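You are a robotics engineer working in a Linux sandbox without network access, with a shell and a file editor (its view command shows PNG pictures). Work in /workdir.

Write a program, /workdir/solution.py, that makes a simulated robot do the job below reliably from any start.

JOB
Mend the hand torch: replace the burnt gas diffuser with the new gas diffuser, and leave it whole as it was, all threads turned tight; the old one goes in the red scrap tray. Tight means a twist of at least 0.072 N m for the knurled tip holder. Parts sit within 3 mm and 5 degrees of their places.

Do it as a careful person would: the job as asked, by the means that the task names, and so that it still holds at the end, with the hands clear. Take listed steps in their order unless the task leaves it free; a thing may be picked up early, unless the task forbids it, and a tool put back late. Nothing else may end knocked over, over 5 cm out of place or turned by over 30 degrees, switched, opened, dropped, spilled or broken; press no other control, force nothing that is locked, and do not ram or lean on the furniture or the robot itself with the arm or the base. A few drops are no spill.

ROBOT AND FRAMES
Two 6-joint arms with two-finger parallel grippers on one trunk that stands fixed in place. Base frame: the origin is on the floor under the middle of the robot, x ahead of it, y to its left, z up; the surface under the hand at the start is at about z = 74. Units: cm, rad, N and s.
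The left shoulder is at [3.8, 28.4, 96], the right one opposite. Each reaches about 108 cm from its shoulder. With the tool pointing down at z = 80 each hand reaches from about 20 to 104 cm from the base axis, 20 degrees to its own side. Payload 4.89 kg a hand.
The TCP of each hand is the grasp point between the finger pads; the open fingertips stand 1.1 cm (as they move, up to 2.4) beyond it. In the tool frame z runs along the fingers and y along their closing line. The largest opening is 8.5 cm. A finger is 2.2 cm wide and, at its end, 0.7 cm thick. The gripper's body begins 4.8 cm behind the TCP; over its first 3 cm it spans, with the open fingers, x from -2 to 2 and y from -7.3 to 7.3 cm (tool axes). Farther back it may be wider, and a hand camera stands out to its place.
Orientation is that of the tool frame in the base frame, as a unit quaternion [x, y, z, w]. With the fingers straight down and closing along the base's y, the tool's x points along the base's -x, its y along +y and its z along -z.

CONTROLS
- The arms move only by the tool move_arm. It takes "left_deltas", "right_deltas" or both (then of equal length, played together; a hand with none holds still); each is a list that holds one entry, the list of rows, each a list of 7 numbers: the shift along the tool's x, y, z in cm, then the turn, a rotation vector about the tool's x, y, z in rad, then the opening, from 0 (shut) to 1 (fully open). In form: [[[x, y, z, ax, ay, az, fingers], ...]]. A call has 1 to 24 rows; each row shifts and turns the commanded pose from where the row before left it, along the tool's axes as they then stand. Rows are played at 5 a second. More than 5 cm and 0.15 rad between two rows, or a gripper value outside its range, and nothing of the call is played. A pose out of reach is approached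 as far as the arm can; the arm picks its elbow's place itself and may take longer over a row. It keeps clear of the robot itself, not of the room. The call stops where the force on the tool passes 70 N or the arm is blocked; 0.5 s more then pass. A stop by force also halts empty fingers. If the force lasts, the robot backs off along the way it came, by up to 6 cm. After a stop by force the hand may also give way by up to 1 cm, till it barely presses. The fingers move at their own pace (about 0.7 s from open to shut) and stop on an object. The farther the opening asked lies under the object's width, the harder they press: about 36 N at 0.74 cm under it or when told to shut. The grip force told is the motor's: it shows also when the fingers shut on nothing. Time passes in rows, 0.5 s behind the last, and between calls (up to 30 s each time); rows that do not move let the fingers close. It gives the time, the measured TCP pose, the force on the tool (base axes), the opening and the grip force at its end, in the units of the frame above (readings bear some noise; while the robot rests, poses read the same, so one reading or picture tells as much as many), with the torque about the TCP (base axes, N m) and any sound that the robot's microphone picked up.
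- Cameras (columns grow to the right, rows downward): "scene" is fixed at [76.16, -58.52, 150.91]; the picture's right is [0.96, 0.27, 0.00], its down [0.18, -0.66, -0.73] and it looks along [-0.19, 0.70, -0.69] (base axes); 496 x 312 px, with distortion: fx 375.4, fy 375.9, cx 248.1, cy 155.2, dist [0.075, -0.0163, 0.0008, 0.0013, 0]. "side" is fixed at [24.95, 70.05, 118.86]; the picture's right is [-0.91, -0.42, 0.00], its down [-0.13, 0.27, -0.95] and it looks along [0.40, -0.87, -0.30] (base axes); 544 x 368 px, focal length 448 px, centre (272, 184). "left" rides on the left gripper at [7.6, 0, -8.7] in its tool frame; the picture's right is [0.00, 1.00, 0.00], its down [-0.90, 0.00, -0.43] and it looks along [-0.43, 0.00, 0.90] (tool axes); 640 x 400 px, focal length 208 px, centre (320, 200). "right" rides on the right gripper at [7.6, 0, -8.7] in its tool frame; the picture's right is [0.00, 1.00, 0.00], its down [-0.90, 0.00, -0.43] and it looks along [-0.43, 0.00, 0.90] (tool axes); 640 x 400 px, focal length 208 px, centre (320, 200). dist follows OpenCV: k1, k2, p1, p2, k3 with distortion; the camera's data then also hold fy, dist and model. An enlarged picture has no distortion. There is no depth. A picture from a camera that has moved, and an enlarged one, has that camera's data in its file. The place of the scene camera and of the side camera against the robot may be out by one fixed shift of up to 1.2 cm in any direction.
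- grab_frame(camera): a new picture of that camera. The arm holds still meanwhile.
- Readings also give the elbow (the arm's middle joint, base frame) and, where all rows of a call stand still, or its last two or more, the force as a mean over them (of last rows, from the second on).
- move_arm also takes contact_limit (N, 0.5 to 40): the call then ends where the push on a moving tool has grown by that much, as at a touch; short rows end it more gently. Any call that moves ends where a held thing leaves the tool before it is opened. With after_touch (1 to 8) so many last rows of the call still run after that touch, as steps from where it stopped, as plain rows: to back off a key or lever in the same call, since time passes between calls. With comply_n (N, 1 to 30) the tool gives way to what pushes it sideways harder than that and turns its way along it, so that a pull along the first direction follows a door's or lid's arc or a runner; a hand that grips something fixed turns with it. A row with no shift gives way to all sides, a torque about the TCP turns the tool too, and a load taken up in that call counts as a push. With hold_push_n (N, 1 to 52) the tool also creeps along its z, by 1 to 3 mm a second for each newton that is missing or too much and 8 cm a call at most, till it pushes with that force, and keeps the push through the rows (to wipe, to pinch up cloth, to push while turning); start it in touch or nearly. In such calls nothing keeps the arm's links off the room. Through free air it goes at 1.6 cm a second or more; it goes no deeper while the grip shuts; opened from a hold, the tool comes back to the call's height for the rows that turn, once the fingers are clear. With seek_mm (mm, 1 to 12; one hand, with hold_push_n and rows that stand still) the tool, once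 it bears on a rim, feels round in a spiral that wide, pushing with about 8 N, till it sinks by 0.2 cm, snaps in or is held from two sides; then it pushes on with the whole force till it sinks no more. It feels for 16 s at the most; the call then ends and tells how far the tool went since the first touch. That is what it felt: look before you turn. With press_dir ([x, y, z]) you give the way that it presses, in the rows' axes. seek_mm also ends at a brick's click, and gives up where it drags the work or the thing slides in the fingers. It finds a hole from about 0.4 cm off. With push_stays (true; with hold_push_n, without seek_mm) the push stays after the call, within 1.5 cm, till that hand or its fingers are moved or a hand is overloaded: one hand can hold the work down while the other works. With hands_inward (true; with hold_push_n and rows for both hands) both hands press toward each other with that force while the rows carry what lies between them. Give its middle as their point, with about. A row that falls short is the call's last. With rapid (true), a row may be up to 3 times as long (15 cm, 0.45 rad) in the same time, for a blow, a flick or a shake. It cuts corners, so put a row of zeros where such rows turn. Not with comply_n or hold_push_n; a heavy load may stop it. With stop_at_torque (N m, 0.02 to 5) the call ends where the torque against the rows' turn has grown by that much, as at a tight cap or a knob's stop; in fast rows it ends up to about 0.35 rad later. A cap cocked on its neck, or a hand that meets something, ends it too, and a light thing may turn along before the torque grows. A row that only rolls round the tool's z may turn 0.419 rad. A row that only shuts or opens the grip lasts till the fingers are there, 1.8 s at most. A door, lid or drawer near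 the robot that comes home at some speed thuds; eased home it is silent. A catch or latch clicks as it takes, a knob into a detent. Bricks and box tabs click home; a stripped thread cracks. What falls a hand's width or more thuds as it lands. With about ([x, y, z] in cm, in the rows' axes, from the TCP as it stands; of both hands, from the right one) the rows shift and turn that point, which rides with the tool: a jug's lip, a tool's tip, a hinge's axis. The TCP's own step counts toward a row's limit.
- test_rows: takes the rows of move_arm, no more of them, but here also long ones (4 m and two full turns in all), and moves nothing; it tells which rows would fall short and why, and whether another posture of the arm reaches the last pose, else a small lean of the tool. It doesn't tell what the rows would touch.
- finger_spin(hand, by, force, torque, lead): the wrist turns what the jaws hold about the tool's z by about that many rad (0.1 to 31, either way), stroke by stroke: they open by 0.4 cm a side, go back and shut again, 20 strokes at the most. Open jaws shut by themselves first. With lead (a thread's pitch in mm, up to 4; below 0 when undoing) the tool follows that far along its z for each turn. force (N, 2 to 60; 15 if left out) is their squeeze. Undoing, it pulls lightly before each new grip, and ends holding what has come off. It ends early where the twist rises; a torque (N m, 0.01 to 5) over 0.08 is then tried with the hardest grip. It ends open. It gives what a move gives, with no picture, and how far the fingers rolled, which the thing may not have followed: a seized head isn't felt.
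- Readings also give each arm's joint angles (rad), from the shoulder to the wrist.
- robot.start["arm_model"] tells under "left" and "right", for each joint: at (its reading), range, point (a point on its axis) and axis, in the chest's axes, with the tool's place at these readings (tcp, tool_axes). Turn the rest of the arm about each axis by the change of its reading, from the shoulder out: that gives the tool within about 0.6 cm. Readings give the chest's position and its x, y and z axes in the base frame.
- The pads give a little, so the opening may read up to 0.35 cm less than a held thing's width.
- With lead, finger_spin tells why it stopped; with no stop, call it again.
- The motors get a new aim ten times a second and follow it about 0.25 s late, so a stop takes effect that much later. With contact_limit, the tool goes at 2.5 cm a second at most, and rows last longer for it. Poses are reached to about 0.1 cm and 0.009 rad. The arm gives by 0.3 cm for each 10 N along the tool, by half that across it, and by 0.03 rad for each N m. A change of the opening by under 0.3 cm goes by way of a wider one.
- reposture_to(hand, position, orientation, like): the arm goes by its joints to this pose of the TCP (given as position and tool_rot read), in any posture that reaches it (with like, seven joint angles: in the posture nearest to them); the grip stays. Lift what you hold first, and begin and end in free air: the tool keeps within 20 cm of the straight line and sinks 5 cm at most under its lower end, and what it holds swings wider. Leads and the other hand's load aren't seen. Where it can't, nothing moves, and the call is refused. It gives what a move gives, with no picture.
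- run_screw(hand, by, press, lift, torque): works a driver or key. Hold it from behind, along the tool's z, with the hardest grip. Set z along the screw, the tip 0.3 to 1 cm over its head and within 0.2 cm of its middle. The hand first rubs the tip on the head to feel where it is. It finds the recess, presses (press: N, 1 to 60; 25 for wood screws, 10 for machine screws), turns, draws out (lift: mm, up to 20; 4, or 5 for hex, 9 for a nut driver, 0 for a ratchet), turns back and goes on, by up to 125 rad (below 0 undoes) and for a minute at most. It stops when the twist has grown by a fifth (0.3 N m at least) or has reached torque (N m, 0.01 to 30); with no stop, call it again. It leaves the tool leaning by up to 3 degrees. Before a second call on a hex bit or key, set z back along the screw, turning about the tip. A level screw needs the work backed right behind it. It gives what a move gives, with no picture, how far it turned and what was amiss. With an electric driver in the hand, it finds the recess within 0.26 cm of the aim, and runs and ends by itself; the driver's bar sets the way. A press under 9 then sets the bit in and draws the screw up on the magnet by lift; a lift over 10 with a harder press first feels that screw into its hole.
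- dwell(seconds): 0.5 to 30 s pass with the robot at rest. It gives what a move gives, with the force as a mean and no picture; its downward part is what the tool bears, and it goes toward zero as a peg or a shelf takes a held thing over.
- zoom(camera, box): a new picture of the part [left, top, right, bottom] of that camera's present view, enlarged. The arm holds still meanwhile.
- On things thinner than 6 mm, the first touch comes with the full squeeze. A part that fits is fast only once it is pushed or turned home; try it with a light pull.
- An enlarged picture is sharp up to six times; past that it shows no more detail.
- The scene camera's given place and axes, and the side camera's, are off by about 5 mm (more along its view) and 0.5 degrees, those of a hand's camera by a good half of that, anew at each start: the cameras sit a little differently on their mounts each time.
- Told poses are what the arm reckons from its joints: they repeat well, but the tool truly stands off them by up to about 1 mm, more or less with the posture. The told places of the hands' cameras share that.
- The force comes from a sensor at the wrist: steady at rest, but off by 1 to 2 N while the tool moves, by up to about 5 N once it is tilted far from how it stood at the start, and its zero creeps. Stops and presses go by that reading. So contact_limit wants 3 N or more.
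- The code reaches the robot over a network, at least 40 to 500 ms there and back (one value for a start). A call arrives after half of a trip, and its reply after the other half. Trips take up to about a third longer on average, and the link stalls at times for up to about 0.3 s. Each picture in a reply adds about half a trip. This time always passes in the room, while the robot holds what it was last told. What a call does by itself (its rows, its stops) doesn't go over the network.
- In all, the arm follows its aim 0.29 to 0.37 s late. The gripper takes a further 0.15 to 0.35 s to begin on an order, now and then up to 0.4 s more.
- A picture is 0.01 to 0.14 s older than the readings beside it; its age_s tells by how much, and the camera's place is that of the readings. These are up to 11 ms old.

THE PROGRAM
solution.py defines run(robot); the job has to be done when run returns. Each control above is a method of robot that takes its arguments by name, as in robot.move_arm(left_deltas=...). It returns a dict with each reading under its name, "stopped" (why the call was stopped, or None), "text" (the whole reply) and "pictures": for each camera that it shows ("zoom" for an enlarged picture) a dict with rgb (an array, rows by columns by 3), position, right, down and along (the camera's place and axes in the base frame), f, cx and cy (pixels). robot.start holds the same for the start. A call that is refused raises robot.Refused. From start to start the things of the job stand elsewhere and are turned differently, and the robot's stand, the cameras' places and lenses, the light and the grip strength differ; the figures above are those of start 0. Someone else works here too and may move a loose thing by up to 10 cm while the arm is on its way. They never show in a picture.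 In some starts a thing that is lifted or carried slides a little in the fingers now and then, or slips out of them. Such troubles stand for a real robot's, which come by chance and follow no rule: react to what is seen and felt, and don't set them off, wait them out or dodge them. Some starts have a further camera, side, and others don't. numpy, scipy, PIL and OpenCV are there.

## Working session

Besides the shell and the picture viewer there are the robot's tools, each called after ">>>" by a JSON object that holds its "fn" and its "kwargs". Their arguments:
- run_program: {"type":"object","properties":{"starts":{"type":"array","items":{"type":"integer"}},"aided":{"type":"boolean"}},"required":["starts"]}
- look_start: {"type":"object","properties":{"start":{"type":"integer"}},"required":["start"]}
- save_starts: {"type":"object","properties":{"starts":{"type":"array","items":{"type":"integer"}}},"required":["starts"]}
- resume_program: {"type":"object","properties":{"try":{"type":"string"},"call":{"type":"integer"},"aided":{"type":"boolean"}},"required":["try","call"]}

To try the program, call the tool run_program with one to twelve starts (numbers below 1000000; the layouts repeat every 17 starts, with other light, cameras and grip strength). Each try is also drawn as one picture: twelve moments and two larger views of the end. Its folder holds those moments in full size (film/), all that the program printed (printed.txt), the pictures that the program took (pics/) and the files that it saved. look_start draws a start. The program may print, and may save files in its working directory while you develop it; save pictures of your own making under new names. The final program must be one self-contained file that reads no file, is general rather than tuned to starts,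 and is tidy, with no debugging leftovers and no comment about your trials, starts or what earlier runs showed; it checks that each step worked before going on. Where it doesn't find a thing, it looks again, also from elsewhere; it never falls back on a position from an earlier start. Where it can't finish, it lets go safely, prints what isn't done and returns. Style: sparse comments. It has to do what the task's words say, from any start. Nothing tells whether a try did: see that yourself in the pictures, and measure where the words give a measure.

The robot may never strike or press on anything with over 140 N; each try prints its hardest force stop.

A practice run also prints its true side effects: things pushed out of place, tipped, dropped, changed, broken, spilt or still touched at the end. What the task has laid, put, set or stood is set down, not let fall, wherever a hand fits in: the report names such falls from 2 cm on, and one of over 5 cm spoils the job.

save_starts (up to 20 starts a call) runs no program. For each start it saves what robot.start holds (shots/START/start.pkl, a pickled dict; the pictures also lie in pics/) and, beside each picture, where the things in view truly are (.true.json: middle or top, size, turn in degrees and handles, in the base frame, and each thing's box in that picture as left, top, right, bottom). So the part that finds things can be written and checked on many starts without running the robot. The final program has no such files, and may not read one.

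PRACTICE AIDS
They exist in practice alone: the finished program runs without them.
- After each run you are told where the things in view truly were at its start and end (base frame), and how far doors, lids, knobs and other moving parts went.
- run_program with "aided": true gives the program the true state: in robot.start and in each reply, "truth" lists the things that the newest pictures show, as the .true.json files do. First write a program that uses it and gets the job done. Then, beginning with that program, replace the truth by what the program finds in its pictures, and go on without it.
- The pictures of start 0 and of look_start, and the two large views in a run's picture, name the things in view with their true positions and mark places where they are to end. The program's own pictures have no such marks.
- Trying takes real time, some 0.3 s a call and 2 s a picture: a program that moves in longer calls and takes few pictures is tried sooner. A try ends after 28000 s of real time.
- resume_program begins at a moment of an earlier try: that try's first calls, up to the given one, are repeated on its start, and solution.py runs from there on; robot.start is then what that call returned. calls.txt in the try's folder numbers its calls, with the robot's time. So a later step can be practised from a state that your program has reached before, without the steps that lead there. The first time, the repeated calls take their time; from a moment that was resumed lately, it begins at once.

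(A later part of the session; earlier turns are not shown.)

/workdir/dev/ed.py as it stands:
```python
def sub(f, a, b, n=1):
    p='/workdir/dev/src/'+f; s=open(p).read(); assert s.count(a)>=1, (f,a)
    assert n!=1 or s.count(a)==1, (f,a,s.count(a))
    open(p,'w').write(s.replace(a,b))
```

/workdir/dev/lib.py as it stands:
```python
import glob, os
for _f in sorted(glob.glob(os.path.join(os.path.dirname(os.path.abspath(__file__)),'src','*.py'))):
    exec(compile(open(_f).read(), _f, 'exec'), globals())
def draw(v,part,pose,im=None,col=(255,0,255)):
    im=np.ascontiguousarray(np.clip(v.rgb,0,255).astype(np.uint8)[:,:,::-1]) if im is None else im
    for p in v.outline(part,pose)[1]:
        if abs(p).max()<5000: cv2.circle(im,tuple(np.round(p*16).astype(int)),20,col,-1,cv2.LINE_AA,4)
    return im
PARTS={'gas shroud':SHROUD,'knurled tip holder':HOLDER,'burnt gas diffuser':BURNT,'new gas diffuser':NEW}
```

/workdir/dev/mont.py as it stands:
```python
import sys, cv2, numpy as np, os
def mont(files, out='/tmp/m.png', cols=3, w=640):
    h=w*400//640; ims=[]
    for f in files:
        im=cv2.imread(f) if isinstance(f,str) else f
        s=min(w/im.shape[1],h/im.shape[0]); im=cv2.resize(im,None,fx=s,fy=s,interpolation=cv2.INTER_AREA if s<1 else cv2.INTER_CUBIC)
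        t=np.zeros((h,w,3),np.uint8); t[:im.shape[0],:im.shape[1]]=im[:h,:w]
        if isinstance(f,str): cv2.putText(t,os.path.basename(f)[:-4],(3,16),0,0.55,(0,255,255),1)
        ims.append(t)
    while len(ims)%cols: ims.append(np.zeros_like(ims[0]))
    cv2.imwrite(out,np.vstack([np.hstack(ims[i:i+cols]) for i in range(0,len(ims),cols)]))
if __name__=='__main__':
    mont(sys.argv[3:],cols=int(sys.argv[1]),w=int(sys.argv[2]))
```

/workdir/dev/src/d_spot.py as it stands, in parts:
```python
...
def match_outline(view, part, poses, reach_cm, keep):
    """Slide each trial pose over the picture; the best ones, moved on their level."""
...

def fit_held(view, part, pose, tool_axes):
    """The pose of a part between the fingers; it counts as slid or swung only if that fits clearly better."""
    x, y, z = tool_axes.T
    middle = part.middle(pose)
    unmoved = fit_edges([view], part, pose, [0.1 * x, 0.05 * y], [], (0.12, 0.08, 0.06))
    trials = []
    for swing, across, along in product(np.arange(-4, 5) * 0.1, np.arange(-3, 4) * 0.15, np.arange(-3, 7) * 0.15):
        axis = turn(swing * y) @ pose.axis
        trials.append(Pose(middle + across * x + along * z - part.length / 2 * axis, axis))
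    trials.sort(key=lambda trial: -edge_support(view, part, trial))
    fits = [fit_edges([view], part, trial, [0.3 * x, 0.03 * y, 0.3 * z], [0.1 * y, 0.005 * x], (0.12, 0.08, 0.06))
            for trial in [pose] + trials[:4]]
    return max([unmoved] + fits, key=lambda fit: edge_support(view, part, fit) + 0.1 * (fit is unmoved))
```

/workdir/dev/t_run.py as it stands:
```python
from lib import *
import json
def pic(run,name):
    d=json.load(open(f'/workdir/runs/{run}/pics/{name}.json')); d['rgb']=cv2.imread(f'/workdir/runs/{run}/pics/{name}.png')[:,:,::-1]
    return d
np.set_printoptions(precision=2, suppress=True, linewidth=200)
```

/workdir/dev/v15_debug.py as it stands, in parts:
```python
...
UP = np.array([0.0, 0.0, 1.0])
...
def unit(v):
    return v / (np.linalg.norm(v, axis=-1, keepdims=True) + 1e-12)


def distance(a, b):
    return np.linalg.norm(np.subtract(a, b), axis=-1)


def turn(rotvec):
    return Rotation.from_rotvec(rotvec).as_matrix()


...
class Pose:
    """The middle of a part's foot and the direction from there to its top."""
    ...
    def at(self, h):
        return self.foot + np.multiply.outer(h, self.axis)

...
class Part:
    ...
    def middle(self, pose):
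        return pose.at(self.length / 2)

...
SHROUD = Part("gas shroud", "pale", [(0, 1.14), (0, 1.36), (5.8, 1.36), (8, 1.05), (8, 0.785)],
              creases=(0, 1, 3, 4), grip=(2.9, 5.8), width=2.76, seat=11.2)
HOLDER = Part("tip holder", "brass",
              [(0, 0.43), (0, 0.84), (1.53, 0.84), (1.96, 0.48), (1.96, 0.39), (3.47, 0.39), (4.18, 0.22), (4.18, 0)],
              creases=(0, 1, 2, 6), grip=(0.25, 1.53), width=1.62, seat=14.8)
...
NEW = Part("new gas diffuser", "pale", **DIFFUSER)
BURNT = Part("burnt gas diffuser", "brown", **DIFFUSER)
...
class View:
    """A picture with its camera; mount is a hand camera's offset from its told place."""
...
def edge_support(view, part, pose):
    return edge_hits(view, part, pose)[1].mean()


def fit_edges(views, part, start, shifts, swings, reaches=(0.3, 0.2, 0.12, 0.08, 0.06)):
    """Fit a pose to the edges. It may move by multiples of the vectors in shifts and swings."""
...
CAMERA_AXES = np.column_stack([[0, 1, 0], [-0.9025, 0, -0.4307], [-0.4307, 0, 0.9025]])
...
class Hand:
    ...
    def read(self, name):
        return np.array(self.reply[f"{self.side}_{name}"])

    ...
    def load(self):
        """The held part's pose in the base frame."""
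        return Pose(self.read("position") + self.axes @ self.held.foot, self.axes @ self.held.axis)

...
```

```bash
cd /workdir; grep -v "look\|place\|confirm" runs/015_start3/printed.txt | cut -c1-260 | sed -n 1,400p | grep -n "held\|STEP\|Trouble\|grip" | head -150; ls runs/015_start3 | head -20
```

```text
1:[0 #0] STEP prepare
3:[40 #24] STEP <lambda>
8:[56 #31] STEP <lambda>
9:[78 #43]  grip gas shroud True 2.76 34.9 at [70.53 -5.03 90.53] 0.0 -0.01 held [ 0.1  -0.01  5.31]
12:[89 #48]  held gas shroud 0.81 prior 0.28 truth (array([ 72.1, -22. ,  81.2]), 1) seen [ 72.08 -22.12  81.17] shift [-0.03 -0.11  0.  ] axis [-0.01  0.   -1.  ] was [-0.01  0.   -1.  ]
15:[97 #52] STEP <lambda>
16:[116 #63]  grip tip holder True 1.64 28.2 at [70.52 -5.01 91.41] 0.0 0.0 held [0.05 0.01 2.59]
18:[241 #65]      finger_spin {'hand': 'right', 'force': 20, 'by': -31, 'lead': -1.25} p [70.43 -5.04 92.5 ] F [-0.9  0.2 -0.6] M [-0.03 -0.12 -0.02] o 1.64 it has come off its thread and is still held [] {'fingers rolled': -12.566, 'strokes': 5}
19:[242 #66]  grip tip holder True 1.64 35.7 at [70.43 -5.04 92.49] 2.96 0.01 held [0.05 0.02 2.58]
21:Trouble: the tip holder slipped out of the fingers.
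22:[279 #82]  grip tip holder False 0.84 0.6 at [70.47 -5.09 91.47] 0.01 0.0 held 
27:[300 #95]  grip tip holder True 1.64 28.5 at [ 67.26 -33.46  76.63] -1.15 -0.0 held [-1.17 -0.01  1.56]
29:[307 #99]  held tip holder 0.73 prior 0.46 truth (array([ 59.9, -33.9,  77.8]), 91) seen [ 59.87 -34.03  77.84] shift [ 0.11 -0.07 -0.  ] axis [0.98 0.   0.18] was [0.98 0.   0.18]
32:[316 #103] STEP scrap
33:[334 #112]  grip burnt gas diffuser True 1.95 27.0 at [70.47 -5.08 89.59] 0.0 -0.0 held [-0.   -0.    2.77]
35:[344 #118]  held burnt gas diffuser 0.78 prior 0.41 truth (array([58.4,  7. , 78.4]), 1) seen [58.43  6.91 78.4 ] shift [-0.07 -0.08  0.  ] axis [-0.  0. -1.] was [-0.  0. -1.]
41:[360 #128] STEP fit_diffuser
45:[379 #137]  grip new gas diffuser True 2.01 27.8 at [ 71.8  -10.98  77.48] 0.02 0.4 held [-0.8   1.    2.37]
47:[388 #141]  held new gas diffuser 0.81 prior 0.31 truth (array([ 66. , -28. ,  77.8]), 91) seen [ 65.97 -28.09  77.84] shift [-0.16 -0.06  0.  ] axis [ 0.   -1.   -0.02] was [ 0.   -1.   -0.02]
53:[413 #155]  grip new gas diffuser True 1.8 36.3 at [ 64.56 -28.6   76.58] 0.38 -0.79 held [-0.59 -0.    3.  ]
55:[422 #159]  held new gas diffuser 0.92 prior 0.55 truth (array([ 70. , -36. ,  78.1]), 2) seen [ 70.07 -36.19  77.85] shift [-0.06  0.08  0.32] axis [ 0.61  0.   -0.79] was [ 0.69  0.   -0.72]
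61:[447 #172]  grip new gas diffuser True 1.83 35.9 at [ 69.99 -35.88  76.61] 0.78 -0.0 held [0.04 0.   2.66]
62:[455 #176]  held new gas diffuser 0.69 prior 0.55 truth (array([70.5, -5.1, 92.3]), 0) seen [70.47 -5.22 92.22] shift [-0.02 -0.05 -0.  ] axis [ 0. -0. -1.] was [ 0. -0. -1.]
65:[475 #188] STEP fit_holder
69:[496 #200]  grip tip holder True 1.64 28.7 at [ 61.18 -34.13  76.57] -0.02 0.0 held [-0.92 -0.    1.79]
71:[501 #204]  held tip holder 0.77 prior 0.46 truth (array([ 56. , -36. ,  77.8]), 91) seen [ 55.9  -36.08  77.87] shift [ 0.06 -0.1  -0.  ] axis [ 1.    0.   -0.01] was [ 1.    0.   -0.01]
77:[528 #220]  grip tip holder True 1.64 25.3 at [ 57.29 -36.    76.69] -0.0 0.0 held [-0.88 -0.    2.02]
79:[534 #224]  held tip holder 0.78 prior 0.42 truth (array([ 52., -34.,  78.]), 91) seen [ 52.01 -34.08  77.9 ] shift [-0.01 -0.12  0.  ] axis [ 1.    0.   -0.01] was [ 1.    0.   -0.01]
85:[562 #240]  grip tip holder True 1.64 29.7 at [ 53.18 -34.49  76.61] -0.41 0.0 held [-0.8  -0.    1.91]
87:[568 #244]  held tip holder 0.78 prior 0.39 truth (array([ 50. , -34. ,  77.9]), 91) seen [ 49.97 -34.09  77.89] shift [-0.08 -0.09  0.  ] axis [ 1.    0.   -0.01] was [ 1.    0.   -0.01]
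93:[599 #259]  grip tip holder True 1.64 24.0 at [ 49.57 -33.6   76.44] 2.34 0.95 held [0.18 0.   3.17]
95:[608 #263]  held tip holder 0.81 prior 0.52 truth (array([ 60. , -34. ,  79.1]), 2) seen [ 59.98 -34.09  79.12] shift [-0.02 -0.09 -0.  ] axis [-0.56 -0.   -0.83] was [-0.56 -0.   -0.83]
98:Trouble: the tip holder could not be taken from its top.
102:[640 #281]  grip tip holder True 1.61 28.7 at [ 59.93 -34.    76.62] 0.79 -0.0 held [-0.06 -0.01  2.66]
103:[644 #283]      move_arm {} p [ 60.58 -32.31 100.86] F [-1.1  0.8  0.3] M [-0.1  -0.16 -0.03] o 0.68 stopped in row 10 (right hand): the held thing left the tool ['heard: thud'] {}
104:Trouble: the tip holder slipped out of the fingers.
105:[663 #292]  grip tip holder False 0.84 0.5 at [70.5  -5.12 91.89] 0.0 0.01 held 
110:[686 #305]  grip tip holder True 1.64 22.9 at [ 62.56 -37.49  76.58] 2.29 -0.0 held [-0.9  -0.    1.84]
112:[694 #309]  held tip holder 0.78 prior 0.44 truth (array([ 68.1, -35.9,  77.9]), 92) seen [ 68.02 -36.07  77.84] shift [ 0.03 -0.11  0.  ] axis [ 1.    0.   -0.02] was [ 1.    0.   -0.02]
118:[719 #323]  grip tip holder True 1.64 29.4 at [ 69.22 -36.01  76.65] -0.0 0.01 held [-0.92 -0.01  1.88]
120:[725 #327]  held tip holder 0.78 prior 0.47 truth (array([ 64. , -34. ,  77.9]), 91) seen [ 63.93 -34.06  77.87] shift [ 0.05 -0.09  0.  ] axis [ 1.  0. -0.] was [ 1.  0. -0.]
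126:[751 #343]  grip tip holder True 1.64 25.1 at [ 65.28 -33.97  76.67] -0.0 0.0 held [-0.88 -0.01  1.98]
128:[757 #347]  held tip holder 0.74 prior 0.5 truth (array([ 60.1, -36. ,  77.9]), 92) seen [ 60.06 -36.07  77.9 ] shift [-0.01 -0.08  0.  ] axis [ 1.    0.   -0.04] was [ 1.    0.   -0.04]
134:[784 #363]  grip tip holder True 1.64 24.0 at [ 59.71 -36.07  76.69] -0.01 -0.62 held [-0.83  0.    2.86]
135:[786 #364]      move_arm {} p [ 59.63 -35.99  82.73] F [-2.1 -1.2  0.8] M [ 0.12 -0.17  0.03] o 0.84 stopped in row 6 (right hand): the held thing left the tool [] {}
136:Trouble: the tip holder slipped out of the fingers.
137:[808 #375]  grip tip holder False 0.78 1.0 at [70.46 -5.09 91.9 ] -0.0 0.0 held 
142:[833 #391]  grip tip holder True 1.61 27.8 at [ 60.64 -35.82  76.62] -0.05 0.0 held [-1.05 -0.01  1.53]
144:[838 #395]  held tip holder 0.73 prior 0.48 truth (array([ 56.1, -34.1,  77.9]), 91) seen [ 56.04 -34.14  77.89] shift [-0.   -0.09 -0.  ] axis [0.98 0.01 0.19] was [0.98 0.01 0.19]
150:[865 #411]  grip tip holder True 1.55 23.9 at [ 55.69 -34.15  76.92] -0.01 -0.61 held [-0.74 -0.    3.08]
151:[866 #412]      move_arm {} p [ 55.71 -34.2   78.3 ] F [-1.4 -2.   1.2] M [ 0.2  -0.08  0.12] o 0.0 stopped in row 3 (right hand): the held thing left the tool [] {}
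152:Trouble: the tip holder slipped out of the fingers.
153:[892 #426]  grip tip holder False 0.78 2.3 at [70.55 -5.02 91.81] 0.0 -0.0 held 
158:[917 #442]  grip tip holder True 1.64 28.5 at [ 57.88 -34.18  76.54] 0.05 0.0 held [-0.76 -0.    1.8 ]
160:[922 #446]  held tip holder 0.79 prior 0.43 truth (array([ 52. , -34.1,  77.9]), 91) seen [ 51.97 -34.16  77.88] shift [-0.01 -0.11  0.  ] axis [ 1.    0.   -0.02] was [ 1.    0.   -0.02]
166:[944 #459]  grip tip holder True 1.64 23.4 at [ 53.14 -34.46  76.68] -0.4 0.0 held [-0.87 -0.    1.93]
168:[950 #463]  held tip holder 0.81 prior 0.49 truth (array([ 52. , -30. ,  77.9]), 91) seen [ 51.93 -30.07  77.85] shift [ 0.03 -0.06  0.  ] axis [ 1.    0.   -0.02] was [ 1.    0.   -0.02]
174:[982 #480]  grip tip holder True 1.61 23.6 at [ 51.5  -29.82  76.59] 2.72 0.95 held [0.05 0.   3.22]
176:[992 #485]  held tip holder 0.76 prior 0.52 truth (array([ 62. , -33.9,  79.1]), 2) seen [ 62.   -34.05  79.09] shift [ 0.  -0.1  0. ] axis [-0.56 -0.   -0.83] was [-0.56 -0.   -0.83]
182:[1019 #501]  grip tip holder True 1.64 25.4 at [ 62.02 -33.95  76.77] -0.78 -0.01 held [ 0.03 -0.01  2.76]
183:[1027 #505]  held tip holder 0.82 prior 0.42 truth (array([70.4, -5.1, 93.4]), 0) seen [70.38 -5.21 93.36] shift [ 0.1  -0.08 -0.  ] axis [-0.01  0.   -1.  ] was [-0.01  0.   -1.  ]
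186:[1050 #521]  grip tip holder True 1.64 30.0 at [70.41 -5.03 91.9 ] 0.0 0.0 held [-0.07 -0.    2.58]
190:[1168 #530] STEP fit_shroud
194:[1190 #542]  grip gas shroud True 2.73 35.3 at [ 71.95 -22.03  79.01] 0.79 0.01 held [-0.07 -0.01  5.04]
195:[1197 #546]  held gas shroud 0.47 prior 0.29 truth (array([70.5, -5. , 96.2]), 1) seen [70.2  -5.1  97.73] shift [ 0.26 -0.    0.83] axis [ 0.1   0.01 -1.  ] was [ 0.01  0.   -1.  ]
197:[1215 #552]      move_arm {'hold_push_n': 10, 'seek_mm': 4} p [70.58 -5.04 92.59] F [-2.8  1.   3.1] M [ 0.02 -0.18 -0.01] o 2.67 stopped in row 2 (right hand): it sank and bears again, or is held from two sides ['heard: snap'] {'the right tool went since the 
198:[1221 #553]      move_arm {'hold_push_n': 10, 'seek_mm': 4} p [70.61 -5.03 92.55] F [-1.6 -0.3  1.3] M [ 0.07 -0.08 -0.02] o 2.67 stopped in row 2 (right hand): it sank and bears again, or is held from two sides [] {'the right tool went since the first touch':
199:[1227 #554]      move_arm {'hold_push_n': 10, 'seek_mm': 4} p [70.6  -5.04 92.51] F [0.  0.1 1.7] M [ 0.07 -0.09 -0.02] o 2.67 stopped in row 2 (right hand): it sank and bears again, or is held from two sides [] {'the right tool went since the first touch': [-
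201:Trouble: the gas shroud did not go on.
202:[1237 #559]  held gas shroud 0.5 prior 0.29 truth (array([70.7, -5. , 97. ]), 1) seen [69.98 -4.99 98.04] shift [0.43 0.05 0.44] axis [ 0.1  0.  -1. ] was [ 0.1   0.01 -1.  ]
204:[1256 #565]      move_arm {'hold_push_n': 10, 'seek_mm': 4} p [70.7  -5.06 92.44] F [-3.4 -0.1  2. ] M [ 0.02 -0.15  0.  ] o 2.67 stopped in row 2 (right hand): it sank and bears again, or is held from two sides ['heard: snap'] {'the right tool went since the 
206:[1278 #567]      move_arm {'hold_push_n': 10, 'seek_mm': 4} p [70.9  -5.01 92.13] F [-1.6  0.   1.8] M [-0.05 -0.12 -0.04] o 2.67 stopped in row 2 (right hand): it sank and bears again, or is held from two sides [] {'the right tool went since the first touch':
208:Trouble: the gas shroud did not go on.
209:[1288 #572]  held gas shroud 0.51 prior 0.37 truth (array([70.9, -5.1, 97.8]), 1) seen [70.41 -5.1  98.82] shift [ 0.04 -0.01 -0.35] axis [ 0.16  0.01 -0.99] was [ 0.1  0.  -1. ]
211:[1305 #577]      move_arm {'hold_push_n': 10, 'seek_mm': 4} p [70.96 -5.04 92.1 ] F [-1.7  0.6  2.4] M [-0.02 -0.18  0.  ] o 2.67 stopped in row 2 (right hand): it sank and bears again, or is held from two sides ['heard: snap'] {'the right tool went since the 
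213:[1329 #579]      move_arm {'hold_push_n': 10, 'seek_mm': 4} p [71.08 -5.01 91.89] F [-2.4 -0.4  1.4] M [ 0.04 -0.16 -0.01] o 2.67 stopped in row 2 (right hand): it sank and bears again, or is held from two sides [] {'the right tool went since the first touch':
215:Trouble: the gas shroud did not go on.
216:[1338 #584]  held gas shroud 0.37 prior 0.34 truth (array([70.9, -5.1, 97.7]), 0) seen [70.51 -5.14 98.55] shift [ 0.   -0.03  0.  ] axis [ 0.16  0.01 -0.99] was [ 0.16  0.01 -0.99]
218:[1350 #588]      move_arm {'hold_push_n': 10, 'seek_mm': 4} p [71.39 -5.22 95.42] F [-0.6  0.2  1.9] M [ 0.02 -0.11 -0.01] o 2.67 stopped in row 2 (right hand): it sank and bears again, or is held from two sides [] {'the right tool went since the first touch':
219:[1356 #589]      move_arm {'hold_push_n': 10, 'seek_mm': 4} p [71.06 -5.05 91.84] F [-0.9  0.   1.8] M [-0.04 -0.09 -0.02] o 2.67 stopped in row 2 (right hand): it sank and bears again, or is held from two sides ['heard: snap'] {'the right tool went since the 
220:[1372 #590]      move_arm {'hold_push_n': 10, 'seek_mm': 4} p [71.06 -5.05 91.75] F [-0.7  0.4  1.5] M [-0.08 -0.09 -0.01] o 2.67 stopped in row 2 (right hand): it sank and bears again, or is held from two sides [] {'the right tool went since the first touch':
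222:Trouble: the gas shroud did not go on.
223:[1382 #595]  held gas shroud 0.35 prior 0.35 truth (array([70.9, -5.2, 97.8]), 1) seen [70.42 -5.14 98.48] shift [ 0.01  0.   -0.  ] axis [ 0.16  0.01 -0.99] was [ 0.16  0.01 -0.99]
225:[1394 #599]      move_arm {'hold_push_n': 10, 'seek_mm': 4} p [71.41 -5.09 93.02] F [-3.   0.2  0.5] M [-0.01 -0.03 -0.03] o 2.67 stopped in row 2 (right hand): it sank and bears again, or is held from two sides [] {'the right tool went since the first touch':
226:[1399 #600]      move_arm {'hold_push_n': 10, 'seek_mm': 4} p [71.07 -5.04 91.73] F [-1.1  0.2  1. ] M [-0.02 -0.15  0.01] o 2.67 stopped in row 2 (right hand): it sank and bears again, or is held from two sides ['heard: snap'] {'the right tool went since the 
227:[1404 #601]      move_arm {'hold_push_n': 10, 'seek_mm': 4} p [71.08 -5.03 91.72] F [-1.4 -0.4  1.4] M [-0.04 -0.13 -0.01] o 2.67 stopped in row 2 (right hand): it sank and bears again, or is held from two sides [] {'the right tool went since the first touch':
229:Trouble: the gas shroud did not go on.
230:[1414 #606]  held gas shroud 0.39 prior 0.34 truth (array([70.8, -5.1, 97.9]), 1) seen [70.45 -5.12 98.52] shift [-0.01 -0.04 -0.  ] axis [ 0.16  0.01 -0.99] was [ 0.16  0.01 -0.99]
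232:[1432 #612]      move_arm {'hold_push_n': 10, 'seek_mm': 4} p [71.09 -5.03 91.68] F [-1.5  0.5  1.1] M [-0.08 -0.14 -0.03] o 2.67 stopped in row 2 (right hand): it sank and bears again, or is held from two sides ['heard: snap'] {'the right tool went since the 
235:[1445 #620] STEP scrap
calls.txt
d027_id.jpg
d029_id.jpg
d031_tri.jpg
d048_held.jpg
d087_id.jpg
d089_id.jpg
d091_tri.jpg
d099_held.jpg
d118_held.jpg
d126_id.jpg
d128_tri.jpg
d130_id.jpg
d132_tri.jpg
d141_held.jpg
d148_id.jpg
d150_tri.jpg
d159_held.jpg
d165_id.jpg
d167_tri.jpg
```

```bash
cd /workdir; ls runs | tail -12; head -30 runs/015_start3/calls.txt | cut -c1-200; ls runs/015_start3/pics | head -30; ls runs/015_start3/pics | wc -l; cat dev/ds.py; nproc
```

```text
010_start1
010_start3
011_start0
012_start0
013_start8
014_start0
014_start1
014_start3
014_start7
015_start0
015_start3
015_start7
1 2.4 s move_arm
2 8.2 s move_arm
3 8.4 s grab_frame
4 10.6 s move_arm
5 10.9 s grab_frame
6 13.3 s move_arm
7 13.5 s grab_frame
8 15.5 s move_arm
9 15.8 s zoom
10 17.6 s move_arm
11 17.9 s zoom
12 19.9 s move_arm
13 20.1 s zoom
14 22.3 s move_arm
15 22.6 s zoom
16 26.2 s move_arm
17 26.4 s zoom
18 28.9 s move_arm
19 29.1 s zoom
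20 35.0 s move_arm
21 36.0 s move_arm
22 36.3 s zoom
23 39.9 s move_arm
24 40.1 s zoom
25 48.7 s move_arm
26 48.9 s grab_frame
27 50.7 s zoom
28 53.4 s move_arm
29 53.7 s zoom
30 56.4 s move_arm
000_left.json
000_left.png
000_right.json
000_right.png
000_scene.json
000_scene.png
000_side.json
000_side.png
004_right.json
004_right.png
006_right.json
006_right.png
009_right.json
009_right.png
011_zoom.json
011_zoom.png
013_zoom.json
013_zoom.png
016_zoom.json
016_zoom.png
018_zoom.json
018_zoom.png
021_zoom.json
021_zoom.png
023_zoom.json
023_zoom.png
027_zoom.json
027_zoom.png
029_zoom.json
029_zoom.png
280
import pickle, cv2, numpy as np, glob
np.set_printoptions(precision=3, suppress=True, linewidth=200)
from mont import mont
def load(run):
    D=pickle.load(open(f'/workdir/runs/{run}/data.pkl','rb'))
    for d in D:
        d['pic']['rgb']=cv2.imdecode(d.pop('jpg'),1)
    return D
def bgr(d): return np.ascontiguousarray(d['pic']['rgb'][:,:,::-1])
def lab(im,t):
    im=im.copy(); cv2.putText(im,t,(3,24),0,0.9,(0,255,255),2); return im
2
```

```bash
cd /workdir/dev; cat > mk_held.py <<'EOF'
from t_run import *
import re, pickle, glob, os
NUM=r'[-+]?\d+\.?\d*(?:e[-+]?\d+)?'
def arr(s): return np.array([float(x) for x in re.findall(NUM,s)])
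BY={p.name:p for p in (SHROUD,HOLDER,NEW,BURNT)}
out=[]
import sys
for run in sys.argv[1:]:
    calls=[l.split() for l in open(f'/workdir/runs/{run}/calls.txt') if l[0].isdigit()]
    zc=[int(c[0]) for c in calls if c[3]=='zoom']
    zp=sorted([os.path.basename(p)[:-5] for p in glob.glob(f'/workdir/runs/{run}/pics/*_zoom.json')],key=lambda s:int(s.split('_')[0]))
    print(run,len(zc),len(zp))
    if len(zc)!=len(zp): continue
    z=dict(zip(zc,zp)); mount=None
    for l in open(f'/workdir/runs/{run}/printed.txt'):
        if '] mount' in l:
            g=re.findall(r'\[([^\]]*)\]',l); mount=np.concatenate([arr(g[2]),arr(g[3])/1000])
        m=re.match(r'\[\d+ #(\d+)\]\s+held (.*?) (\d\.\d+) prior .*truth \(array\(\[(.*?)\]\), (\d+)\) seen \[(.*?)\] shift \[(.*?)\] axis \[(.*?)\] was \[(.*?)\]',l)
        if m:
            n=int(m[1]); d=pic(run,z[n]); v=View(d,mount)
            axes=Rotation.from_matrix(v.told[1]@CAMERA_AXES.T).as_matrix()
            part=BY[m[2]]; seen=arr(m[6]); mid=seen-axes@arr(m[7]); ax=unit(axes@arr(m[9]))
            out.append(dict(run=run,n=n,pic=z[n],mount=mount,axes=axes,part=m[2],mid=mid,axis=ax,truth=arr(m[4]),tilt=int(m[5]),seen=seen,score=float(m[3])))
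pickle.dump(out,open('held.pkl','wb')); print(len(out))
EOF
python3 mk_held.py 013_start8 014_start0 014_start1 014_start3 014_start7 015_start0 015_start3 015_start7
python3 - <<'EOF'
import pickle,numpy as np
np.set_printoptions(precision=2,suppress=True,linewidth=200)
for d in pickle.load(open('/workdir/dev/held.pkl','rb')):
    print(d['run'],d['n'],d['part'][:8],d['score'],'truth-prior',(d['truth']-d['mid'])@d['axes'],'truth-seen',(d['truth']-d['seen'])@d['axes'],'axis',d['axis']@d['axes'],'tilt',d['tilt'],round(np.degrees(np.arccos(d['axis'][2]))))
EOF
```

```text
013_start8 92 92
014_start0 12 12
014_start1 76 76
014_start3 12 12
014_start7 0 0
015_start0 36 36
015_start3 109 109
015_start7 34 34
44
014_start0 47 gas shro 0.76 truth-prior [-0.17  0.01  0.06] truth-seen [-0.11  0.01  0.06] axis [ 0.  0. -1.] tilt 0 0
014_start1 115 gas shro 0.78 truth-prior [-0.02 -0.    0.01] truth-seen [-0.1  -0.04  0.01] axis [-0.01 -0.   -1.  ] tilt 1 1
014_start1 138 tip hold 0.8 truth-prior [-0.02  0.    0.27] truth-seen [ 0.05 -0.02 -0.1 ] axis [ 0.01  0.   -1.  ] tilt 1 1
014_start1 160 burnt ga 0.76 truth-prior [-0.03 -0.02  0.  ] truth-seen [-0.07 -0.07  0.  ] axis [ 0. -0. -1.] tilt 0 0
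014_start1 231 new gas  0.76 truth-prior [-0.04 -0.05 -0.05] truth-seen [ 0.01 -0.09 -0.05] axis [ 0.  0. -1.] tilt 0 0
014_start1 256 tip hold 0.79 truth-prior [-0.01  0.04 -0.03] truth-seen [-0.03 -0.05 -0.03] axis [-0.  0. -1.] tilt 0 0
014_start1 294 gas shro 0.88 truth-prior [ 0.07 -0.06 -0.1 ] truth-seen [ 0.09 -0.11 -0.1 ] axis [-0.01  0.   -1.  ] tilt 0 0
014_start3 44 gas shro 0.82 truth-prior [-0.05  0.01 -0.04] truth-seen [-0.03  0.07 -0.04] axis [-0.   -0.01 -1.  ] tilt 0 0
015_start0 45 gas shro 0.77 truth-prior [-0.13  0.01  0.13] truth-seen [-0.07  0.05  0.06] axis [-0.  0. -1.] tilt 0 0
015_start0 68 tip hold 0.82 truth-prior [-0.05  0.06  0.1 ] truth-seen [-0.08  0.08  0.04] axis [-0.01  0.01 -1.  ] tilt 0 1
015_start0 85 burnt ga 0.76 truth-prior [-0.07  0.01  0.09] truth-seen [-0.11  0.05  0.09] axis [ 0. -0. -1.] tilt 0 0
015_start0 111 new gas  0.72 truth-prior [-0.03  0.06  0.1 ] truth-seen [-0.09  0.08  0.1 ] axis [ 0.  0. -1.] tilt 0 0
015_start0 138 tip hold 0.77 truth-prior [-0.01  0.08  0.09] truth-seen [-0.01  0.13  0.09] axis [ 0.  0. -1.] tilt 0 0
015_start0 171 gas shro 0.72 truth-prior [-0.06  0.03  0.14] truth-seen [-0.08  0.06  0.14] axis [-0. -0. -1.] tilt 0 0
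015_start3 48 gas shro 0.81 truth-prior [-0.05  0.01 -0.03] truth-seen [-0.02  0.12 -0.03] axis [-0.01 -0.   -1.  ] tilt 1 1
015_start3 99 tip hold 0.73 truth-prior [0.07 0.06 0.03] truth-seen [-0.04  0.13  0.03] axis [ 0.98 -0.    0.18] tilt 91 90
015_start3 118 burnt ga 0.78 truth-prior [-0.04  0.01 -0.  ] truth-seen [ 0.03  0.09 -0.  ] axis [ 0.  0. -1.] tilt 1 0
015_start3 141 new gas  0.81 truth-prior [-0.11  0.    0.07] truth-seen [0.05 0.06 0.07] axis [-0.   -1.   -0.02] tilt 91 89
015_start3 159 new gas  0.92 truth-prior [-0.02 -0.01  0.01] truth-seen [ 0.04 -0.09 -0.31] axis [ 0.69 -0.   -0.72] tilt 2 0
015_start3 176 new gas  0.69 truth-prior [-0.05  0.07 -0.08] truth-seen [-0.03  0.12 -0.08] axis [ 0. -0. -1.] tilt 0 0
015_start3 204 tip hold 0.77 truth-prior [-0.04 -0.02  0.07] truth-seen [-0.1   0.08  0.07] axis [ 1.   -0.   -0.01] tilt 91 90
015_start3 224 tip hold 0.78 truth-prior [ 0.03 -0.05 -0.1 ] truth-seen [ 0.04  0.07 -0.1 ] axis [ 1.   -0.   -0.01] tilt 91 90
015_start3 244 tip hold 0.78 truth-prior [-0.04 -0.01 -0.01] truth-seen [ 0.04  0.08 -0.01] axis [ 1.    0.   -0.01] tilt 91 90
015_start3 263 tip hold 0.81 truth-prior [-0.03 -0.    0.03] truth-seen [-0.01  0.09  0.03] axis [-0.56  0.   -0.83] tilt 2 0
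015_start3 309 tip hold 0.78 truth-prior [-0.05  0.06 -0.06] truth-seen [-0.08  0.17 -0.06] axis [ 1.   -0.   -0.02] tilt 92 90
015_start3 327 tip hold 0.78 truth-prior [-0.02 -0.03 -0.03] truth-seen [-0.07  0.06 -0.03] axis [1. 0. 0.] tilt 91 91
015_start3 347 tip hold 0.74 truth-prior [-0.05 -0.01  0.  ] truth-seen [-0.04  0.07  0.  ] axis [ 1.    0.   -0.04] tilt 92 90
015_start3 395 tip hold 0.73 truth-prior [-0.06 -0.05 -0.02] truth-seen [-0.06  0.04 -0.02] axis [0.98 0.01 0.19] tilt 91 91
015_start3 446 tip hold 0.79 truth-prior [-0.01 -0.04 -0.02] truth-seen [-0.    0.07 -0.02] axis [ 1.   -0.   -0.02] tilt 91 90
015_start3 463 tip hold 0.81 truth-prior [-0.01  0.03 -0.05] truth-seen [-0.04  0.09 -0.05] axis [ 1.   -0.   -0.02] tilt 91 90
015_start3 485 tip hold 0.76 truth-prior [-0.01  0.05 -0.01] truth-seen [-0.01  0.15 -0.01] axis [-0.56  0.   -0.83] tilt 2 0
015_start3 505 tip hold 0.82 truth-prior [ 0.08  0.03 -0.04] truth-seen [-0.02  0.11 -0.04] axis [-0.01 -0.   -1.  ] tilt 0 0
015_start3 546 gas shro 0.47 truth-prior [-0.05  0.1   2.36] truth-seen [-0.31  0.1   1.53] axis [ 0.01  0.   -1.  ] tilt 1 0
015_start3 559 gas shro 0.5 truth-prior [-0.39  0.04  1.41] truth-seen [-0.82 -0.01  0.97] axis [ 0.1   0.01 -0.99] tilt 1 1
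015_start3 572 gas shro 0.51 truth-prior [-0.55 -0.01  0.62] truth-seen [-0.59 -0.    0.97] axis [ 0.1 -0.  -1. ] tilt 1 0
015_start3 584 gas shro 0.37 truth-prior [-0.52  0.01  0.78] truth-seen [-0.52  0.04  0.78] axis [ 0.16  0.01 -0.99] tilt 0 1
015_start3 595 gas shro 0.35 truth-prior [-0.57 -0.06  0.59] truth-seen [-0.58 -0.06  0.59] axis [ 0.16  0.01 -0.99] tilt 1 1
015_start3 606 gas shro 0.39 truth-prior [-0.45 -0.02  0.56] truth-seen [-0.44  0.02  0.56] axis [ 0.16  0.01 -0.99] tilt 1 1
015_start7 42 gas shro 0.67 truth-prior [-0.1   0.01 -0.02] truth-seen [-0.09  0.01 -0.02] axis [ 0. -0. -1.] tilt 0 0
015_start7 67 tip hold 0.85 truth-prior [-0.03  0.05 -0.  ] truth-seen [-0.    0.03 -0.15] axis [ 0.    0.01 -1.  ] tilt 1 1
015_start7 90 burnt ga 0.73 truth-prior [-0.08  0.07 -0.06] truth-seen [-0.1   0.04 -0.06] axis [-0.01  0.01 -1.  ] tilt 1 1
015_start7 116 new gas  0.7 truth-prior [-0.11  0.12 -0.01] truth-seen [-0.13  0.1  -0.01] axis [ 0.   -0.01 -1.  ] tilt 0 0
015_start7 144 tip hold 0.76 truth-prior [-0.04  0.05  0.1 ] truth-seen [-0.13  0.04  0.1 ] axis [ 0.  0. -1.] tilt 0 0
015_start7 180 gas shro 0.6 truth-prior [0.01 0.04 0.01] truth-seen [-0.09  0.05  0.01] axis [-0.  0. -1.] tilt 0 0
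```

```bash
cd /workdir/dev; cp -r src src_v15; python3 - <<'EOF'
from ed import sub
s=open('src/d_spot.py').read()
i=s.index('def fit_held')
s=s[:i]+'''def fit_held(view, part, pose, tool_axes):
    """The pose of a part between the fingers; it counts as slid or swung only if that fits clearly better."""
    x, y, _ = tool_axes.T
    reaches, pivot = (0.12, 0.08, 0.06), pose.at(np.mean(part.grip))
    trials = [Pose(pivot - drop * UP + turn(swing * y) @ (pose.foot - pivot), turn(swing * y) @ pose.axis)
              for drop in np.arange(-0.3 * part.length, 0.3 + 0.5 * part.length, 0.12)
              for swing in np.arange(-5, 6) * 0.08]
    unmoved = fit_edges([view], part, pose, [0.1 * x, 0.05 * y], [], reaches)
    fits = [fit_edges([view], part, trial, [0.05 * x, 0.05 * y, 0.3 * UP], [0.05 * y], reaches)
            for trial in match_outline(view, part, trials, 0.1, 6)]

    def merit(fit):
        swung = distance(fit.axis, pose.axis) > 0.04
        return edge_support(view, part, fit) + 0.1 * (fit is unmoved) - 0.07 * swung

    return max([unmoved] + fits, key=merit)
'''
open('src/d_spot.py','w').write(s)
EOF
cat > t_held.py <<'EOF'
from t_run import *
import pickle,time,sys
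BY={p.name:p for p in (SHROUD,HOLDER,NEW,BURNT)}
rng=np.random.default_rng(0)
for d in pickle.load(open('held.pkl','rb')):
    part=BY[d['part']]; v=View(pic(d['run'],d['pic']),d['mount']); axes=d['axes']
    mid,ax=d['mid'],d['axis']
    if d['run']=='015_start3' and d['n']>546:
        mid=d['truth']+2.3*UP; ax=UP
    line=f"{d['run']} {d['n']} {d['part'][:8]}"
    for drop in (0,rng.uniform(0.2,0.4*part.length)):
        if drop and d['n']>=546: continue
        pose=Pose(mid+drop*UP-part.length/2*ax,ax)
        t=time.time(); f=fit_held(v,part,pose,axes)
        line+=f" | drop {drop:.2f} sup {edge_support(v,part,f):.2f} err {(part.middle(f)-d['truth'])@axes} sw {distance(f.axis,ax):.2f}"
    print(line,round(time.time()-t,1))
    cv2.imwrite(f"/tmp/h_{d['run']}_{d['n']}.jpg",draw(v,part,f))
EOF
python3 t_held.py
```

```text
014_start0 47 gas shro | drop 0.00 sup 0.78 err [ 0.11 -0.01 -0.06] sw 0.00 | drop 2.11 sup 0.38 err [ 0.12 -0.01 -2.17] sw 0.00 0.9
014_start1 115 gas shro | drop 0.00 sup 0.88 err [-0.01  0.04  0.07] sw 0.01 | drop 1.01 sup 0.87 err [-0.01  0.04  0.08] sw 0.01 1.0
014_start1 138 tip hold | drop 0.00 sup 0.83 err [ 0.04  0.01 -0.03] sw 0.00 | drop 0.26 sup 0.83 err [ 0.04  0.01 -0.03] sw 0.00 0.7
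014_start1 160 burnt ga | drop 0.00 sup 0.76 err [ 0.07  0.07 -0.  ] sw 0.00 | drop 0.21 sup 0.83 err [-0.    0.07  0.12] sw 0.02 0.4
014_start1 231 new gas  | drop 0.00 sup 0.78 err [-0.01  0.09  0.05] sw 0.00 | drop 0.69 sup 0.85 err [ 0.08  0.13 -0.11] sw 0.03 0.4
014_start1 256 tip hold | drop 0.00 sup 0.80 err [0.03 0.06 0.03] sw 0.00 | drop 1.54 sup 0.58 err [ 0.51  0.05 -0.71] sw 0.20 0.7
014_start1 294 gas shro | drop 0.00 sup 0.88 err [-0.08  0.11  0.1 ] sw 0.00 | drop 2.02 sup 0.92 err [-0.07  0.11  0.07] sw 0.01 1.0
014_start3 44 gas shro | drop 0.00 sup 0.75 err [ 0.03 -0.07  0.04] sw 0.00 | drop 2.39 sup 0.55 err [-0.28 -0.14  0.49] sw 0.04 1.0
015_start0 45 gas shro | drop 0.00 sup 0.78 err [ 0.06 -0.05 -0.05] sw 0.01 | drop 1.83 sup 0.37 err [ 0.08 -0.05 -1.96] sw 0.00 1.0
015_start0 68 tip hold | drop 0.00 sup 0.73 err [ 0.12 -0.08 -0.1 ] sw 0.00 | drop 1.58 sup 0.81 err [ 0.13 -0.08 -0.1 ] sw 0.03 0.7
015_start0 85 burnt ga | drop 0.00 sup 0.75 err [ 0.11 -0.05 -0.09] sw 0.00 | drop 0.69 sup 0.84 err [ 0.01 -0.05  0.07] sw 0.02 0.3
015_start0 111 new gas  | drop 0.00 sup 0.73 err [ 0.08 -0.08 -0.1 ] sw 0.00 | drop 0.20 sup 0.79 err [-0.07 -0.08  0.15] sw 0.00 0.3
015_start0 138 tip hold | drop 0.00 sup 0.76 err [ 0.01 -0.13 -0.09] sw 0.00 | drop 1.46 sup 0.64 err [-0.11 -0.12  0.1 ] sw 0.17 0.5
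015_start0 171 gas shro | drop 0.00 sup 0.74 err [ 0.06 -0.06 -0.14] sw 0.00 | drop 0.30 sup 0.80 err [-0.01 -0.06 -0.07] sw 0.00 0.7
015_start3 48 gas shro | drop 0.00 sup 0.83 err [ 0.03 -0.11  0.03] sw 0.00 | drop 2.39 sup 0.85 err [ 0.01 -0.11  0.02] sw 0.01 0.7
015_start3 99 tip hold | drop 0.00 sup 0.74 err [ 0.04 -0.13 -0.03] sw 0.00 | drop 0.46 sup 0.74 err [ 0.03 -0.14 -0.  ] sw 0.01 0.6
015_start3 118 burnt ga | drop 0.00 sup 0.79 err [-0.03 -0.09  0.  ] sw 0.00 | drop 0.72 sup 0.84 err [-0.   -0.09 -0.03] sw 0.04 0.3
015_start3 141 new gas  | drop 0.00 sup 0.80 err [-0.05 -0.07 -0.07] sw 0.00 | drop 0.52 sup 0.61 err [ 0.37  0.01 -0.55] sw 0.00 0.3
015_start3 159 new gas  | drop 0.00 sup 0.79 err [ 0.05  0.08 -0.01] sw 0.00 | drop 0.38 sup 0.92 err [-0.05  0.1   0.3 ] sw 0.10 0.3
015_start3 176 new gas  | drop 0.00 sup 0.69 err [ 0.03 -0.12  0.08] sw 0.00 | drop 0.45 sup 0.70 err [ 0.06 -0.18  0.03] sw 0.03 0.3
015_start3 204 tip hold | drop 0.00 sup 0.78 err [ 0.1  -0.07 -0.07] sw 0.00 | drop 0.24 sup 0.80 err [ 0.03 -0.08  0.03] sw 0.01 0.5
015_start3 224 tip hold | drop 0.00 sup 0.80 err [-0.04 -0.07  0.1 ] sw 0.00 | drop 0.38 sup 0.83 err [-0.04 -0.08  0.09] sw 0.01 0.7
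015_start3 244 tip hold | drop 0.00 sup 0.78 err [-0.04 -0.09  0.01] sw 0.00 | drop 1.19 sup 0.78 err [-0.02 -0.09 -0.03] sw 0.00 0.6
015_start3 263 tip hold | drop 0.00 sup 0.80 err [ 0.01 -0.09 -0.03] sw 0.00 | drop 1.15 sup 0.55 err [ 0.32 -0.09 -0.51] sw 0.03 0.6
015_start3 309 tip hold | drop 0.00 sup 0.79 err [ 0.09 -0.16  0.06] sw 0.00 | drop 1.11 sup 0.80 err [ 0.07 -0.17  0.07] sw 0.01 0.8
015_start3 327 tip hold | drop 0.00 sup 0.79 err [ 0.07 -0.06  0.03] sw 0.00 | drop 0.76 sup 0.79 err [ 0.03 -0.06  0.1 ] sw 0.01 0.8
015_start3 347 tip hold | drop 0.00 sup 0.76 err [ 0.04 -0.06 -0.  ] sw 0.00 | drop 1.67 sup 0.80 err [ 0.02 -0.06  0.02] sw 0.03 0.8
015_start3 395 tip hold | drop 0.00 sup 0.74 err [ 0.06 -0.04  0.02] sw 0.00 | drop 1.64 sup 0.74 err [ 0.12 -0.05 -0.07] sw 0.05 0.8
015_start3 446 tip hold | drop 0.00 sup 0.81 err [ 0.   -0.06  0.02] sw 0.00 | drop 1.21 sup 0.81 err [-0.   -0.06  0.02] sw 0.01 0.6
015_start3 463 tip hold | drop 0.00 sup 0.82 err [ 0.03 -0.09  0.05] sw 0.00 | drop 1.16 sup 0.82 err [ 0.02 -0.09  0.06] sw 0.01 0.6
015_start3 485 tip hold | drop 0.00 sup 0.77 err [ 0.01 -0.15  0.01] sw 0.00 | drop 1.21 sup 0.64 err [-0.34 -0.15  0.38] sw 0.05 0.6
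015_start3 505 tip hold | drop 0.00 sup 0.82 err [ 0.02 -0.11  0.04] sw 0.00 | drop 0.77 sup 0.84 err [-0.08 -0.11  0.17] sw 0.01 0.6
015_start3 546 gas shro | drop 0.00 sup 0.49 err [-0.3  -0.12  0.91] sw 0.15 0.8
015_start3 559 gas shro | drop 0.00 sup 0.52 err [-0.34 -0.2   0.61] sw 0.09 0.8
015_start3 572 gas shro | drop 0.00 sup 0.53 err [-0.34 -0.07  0.44] sw 0.03 0.7
015_start3 584 gas shro | drop 0.00 sup 0.76 err [-0.07 -0.15  0.05] sw 0.01 0.7
015_start3 595 gas shro | drop 0.00 sup 0.64 err [-0.12 -0.04  0.07] sw 0.02 0.8
015_start3 606 gas shro | drop 0.00 sup 0.78 err [-0.07 -0.13  0.09] sw 0.02 0.6
015_start7 42 gas shro | drop 0.00 sup 0.68 err [ 0.09 -0.02  0.02] sw 0.00 | drop 3.00 sup 0.52 err [-0.25 -0.06  0.44] sw 0.04 0.8
015_start7 67 tip hold | drop 0.00 sup 0.72 err [ 0.12 -0.04  0.  ] sw 0.00 | drop 0.73 sup 0.79 err [ 0.04 -0.04  0.1 ] sw 0.01 0.7
015_start7 90 burnt ga | drop 0.00 sup 0.72 err [ 0.1  -0.05  0.06] sw 0.00 | drop 0.54 sup 0.79 err [ 0.07 -0.04  0.11] sw 0.04 0.4
015_start7 116 new gas  | drop 0.00 sup 0.70 err [ 0.12 -0.1   0.01] sw 0.00 | drop 0.39 sup 0.78 err [ 0.24 -0.12 -0.13] sw 0.05 0.4
015_start7 144 tip hold | drop 0.00 sup 0.75 err [ 0.14 -0.04 -0.1 ] sw 0.00 | drop 1.07 sup 0.68 err [ 0.28 -0.05 -0.36] sw 0.10 0.6
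015_start7 180 gas shro | drop 0.00 sup 0.59 err [ 0.11 -0.05 -0.01] sw 0.00 | drop 1.21 sup 0.34 err [ 0.01 -0.05 -1.22] sw 0.00 0.8
```

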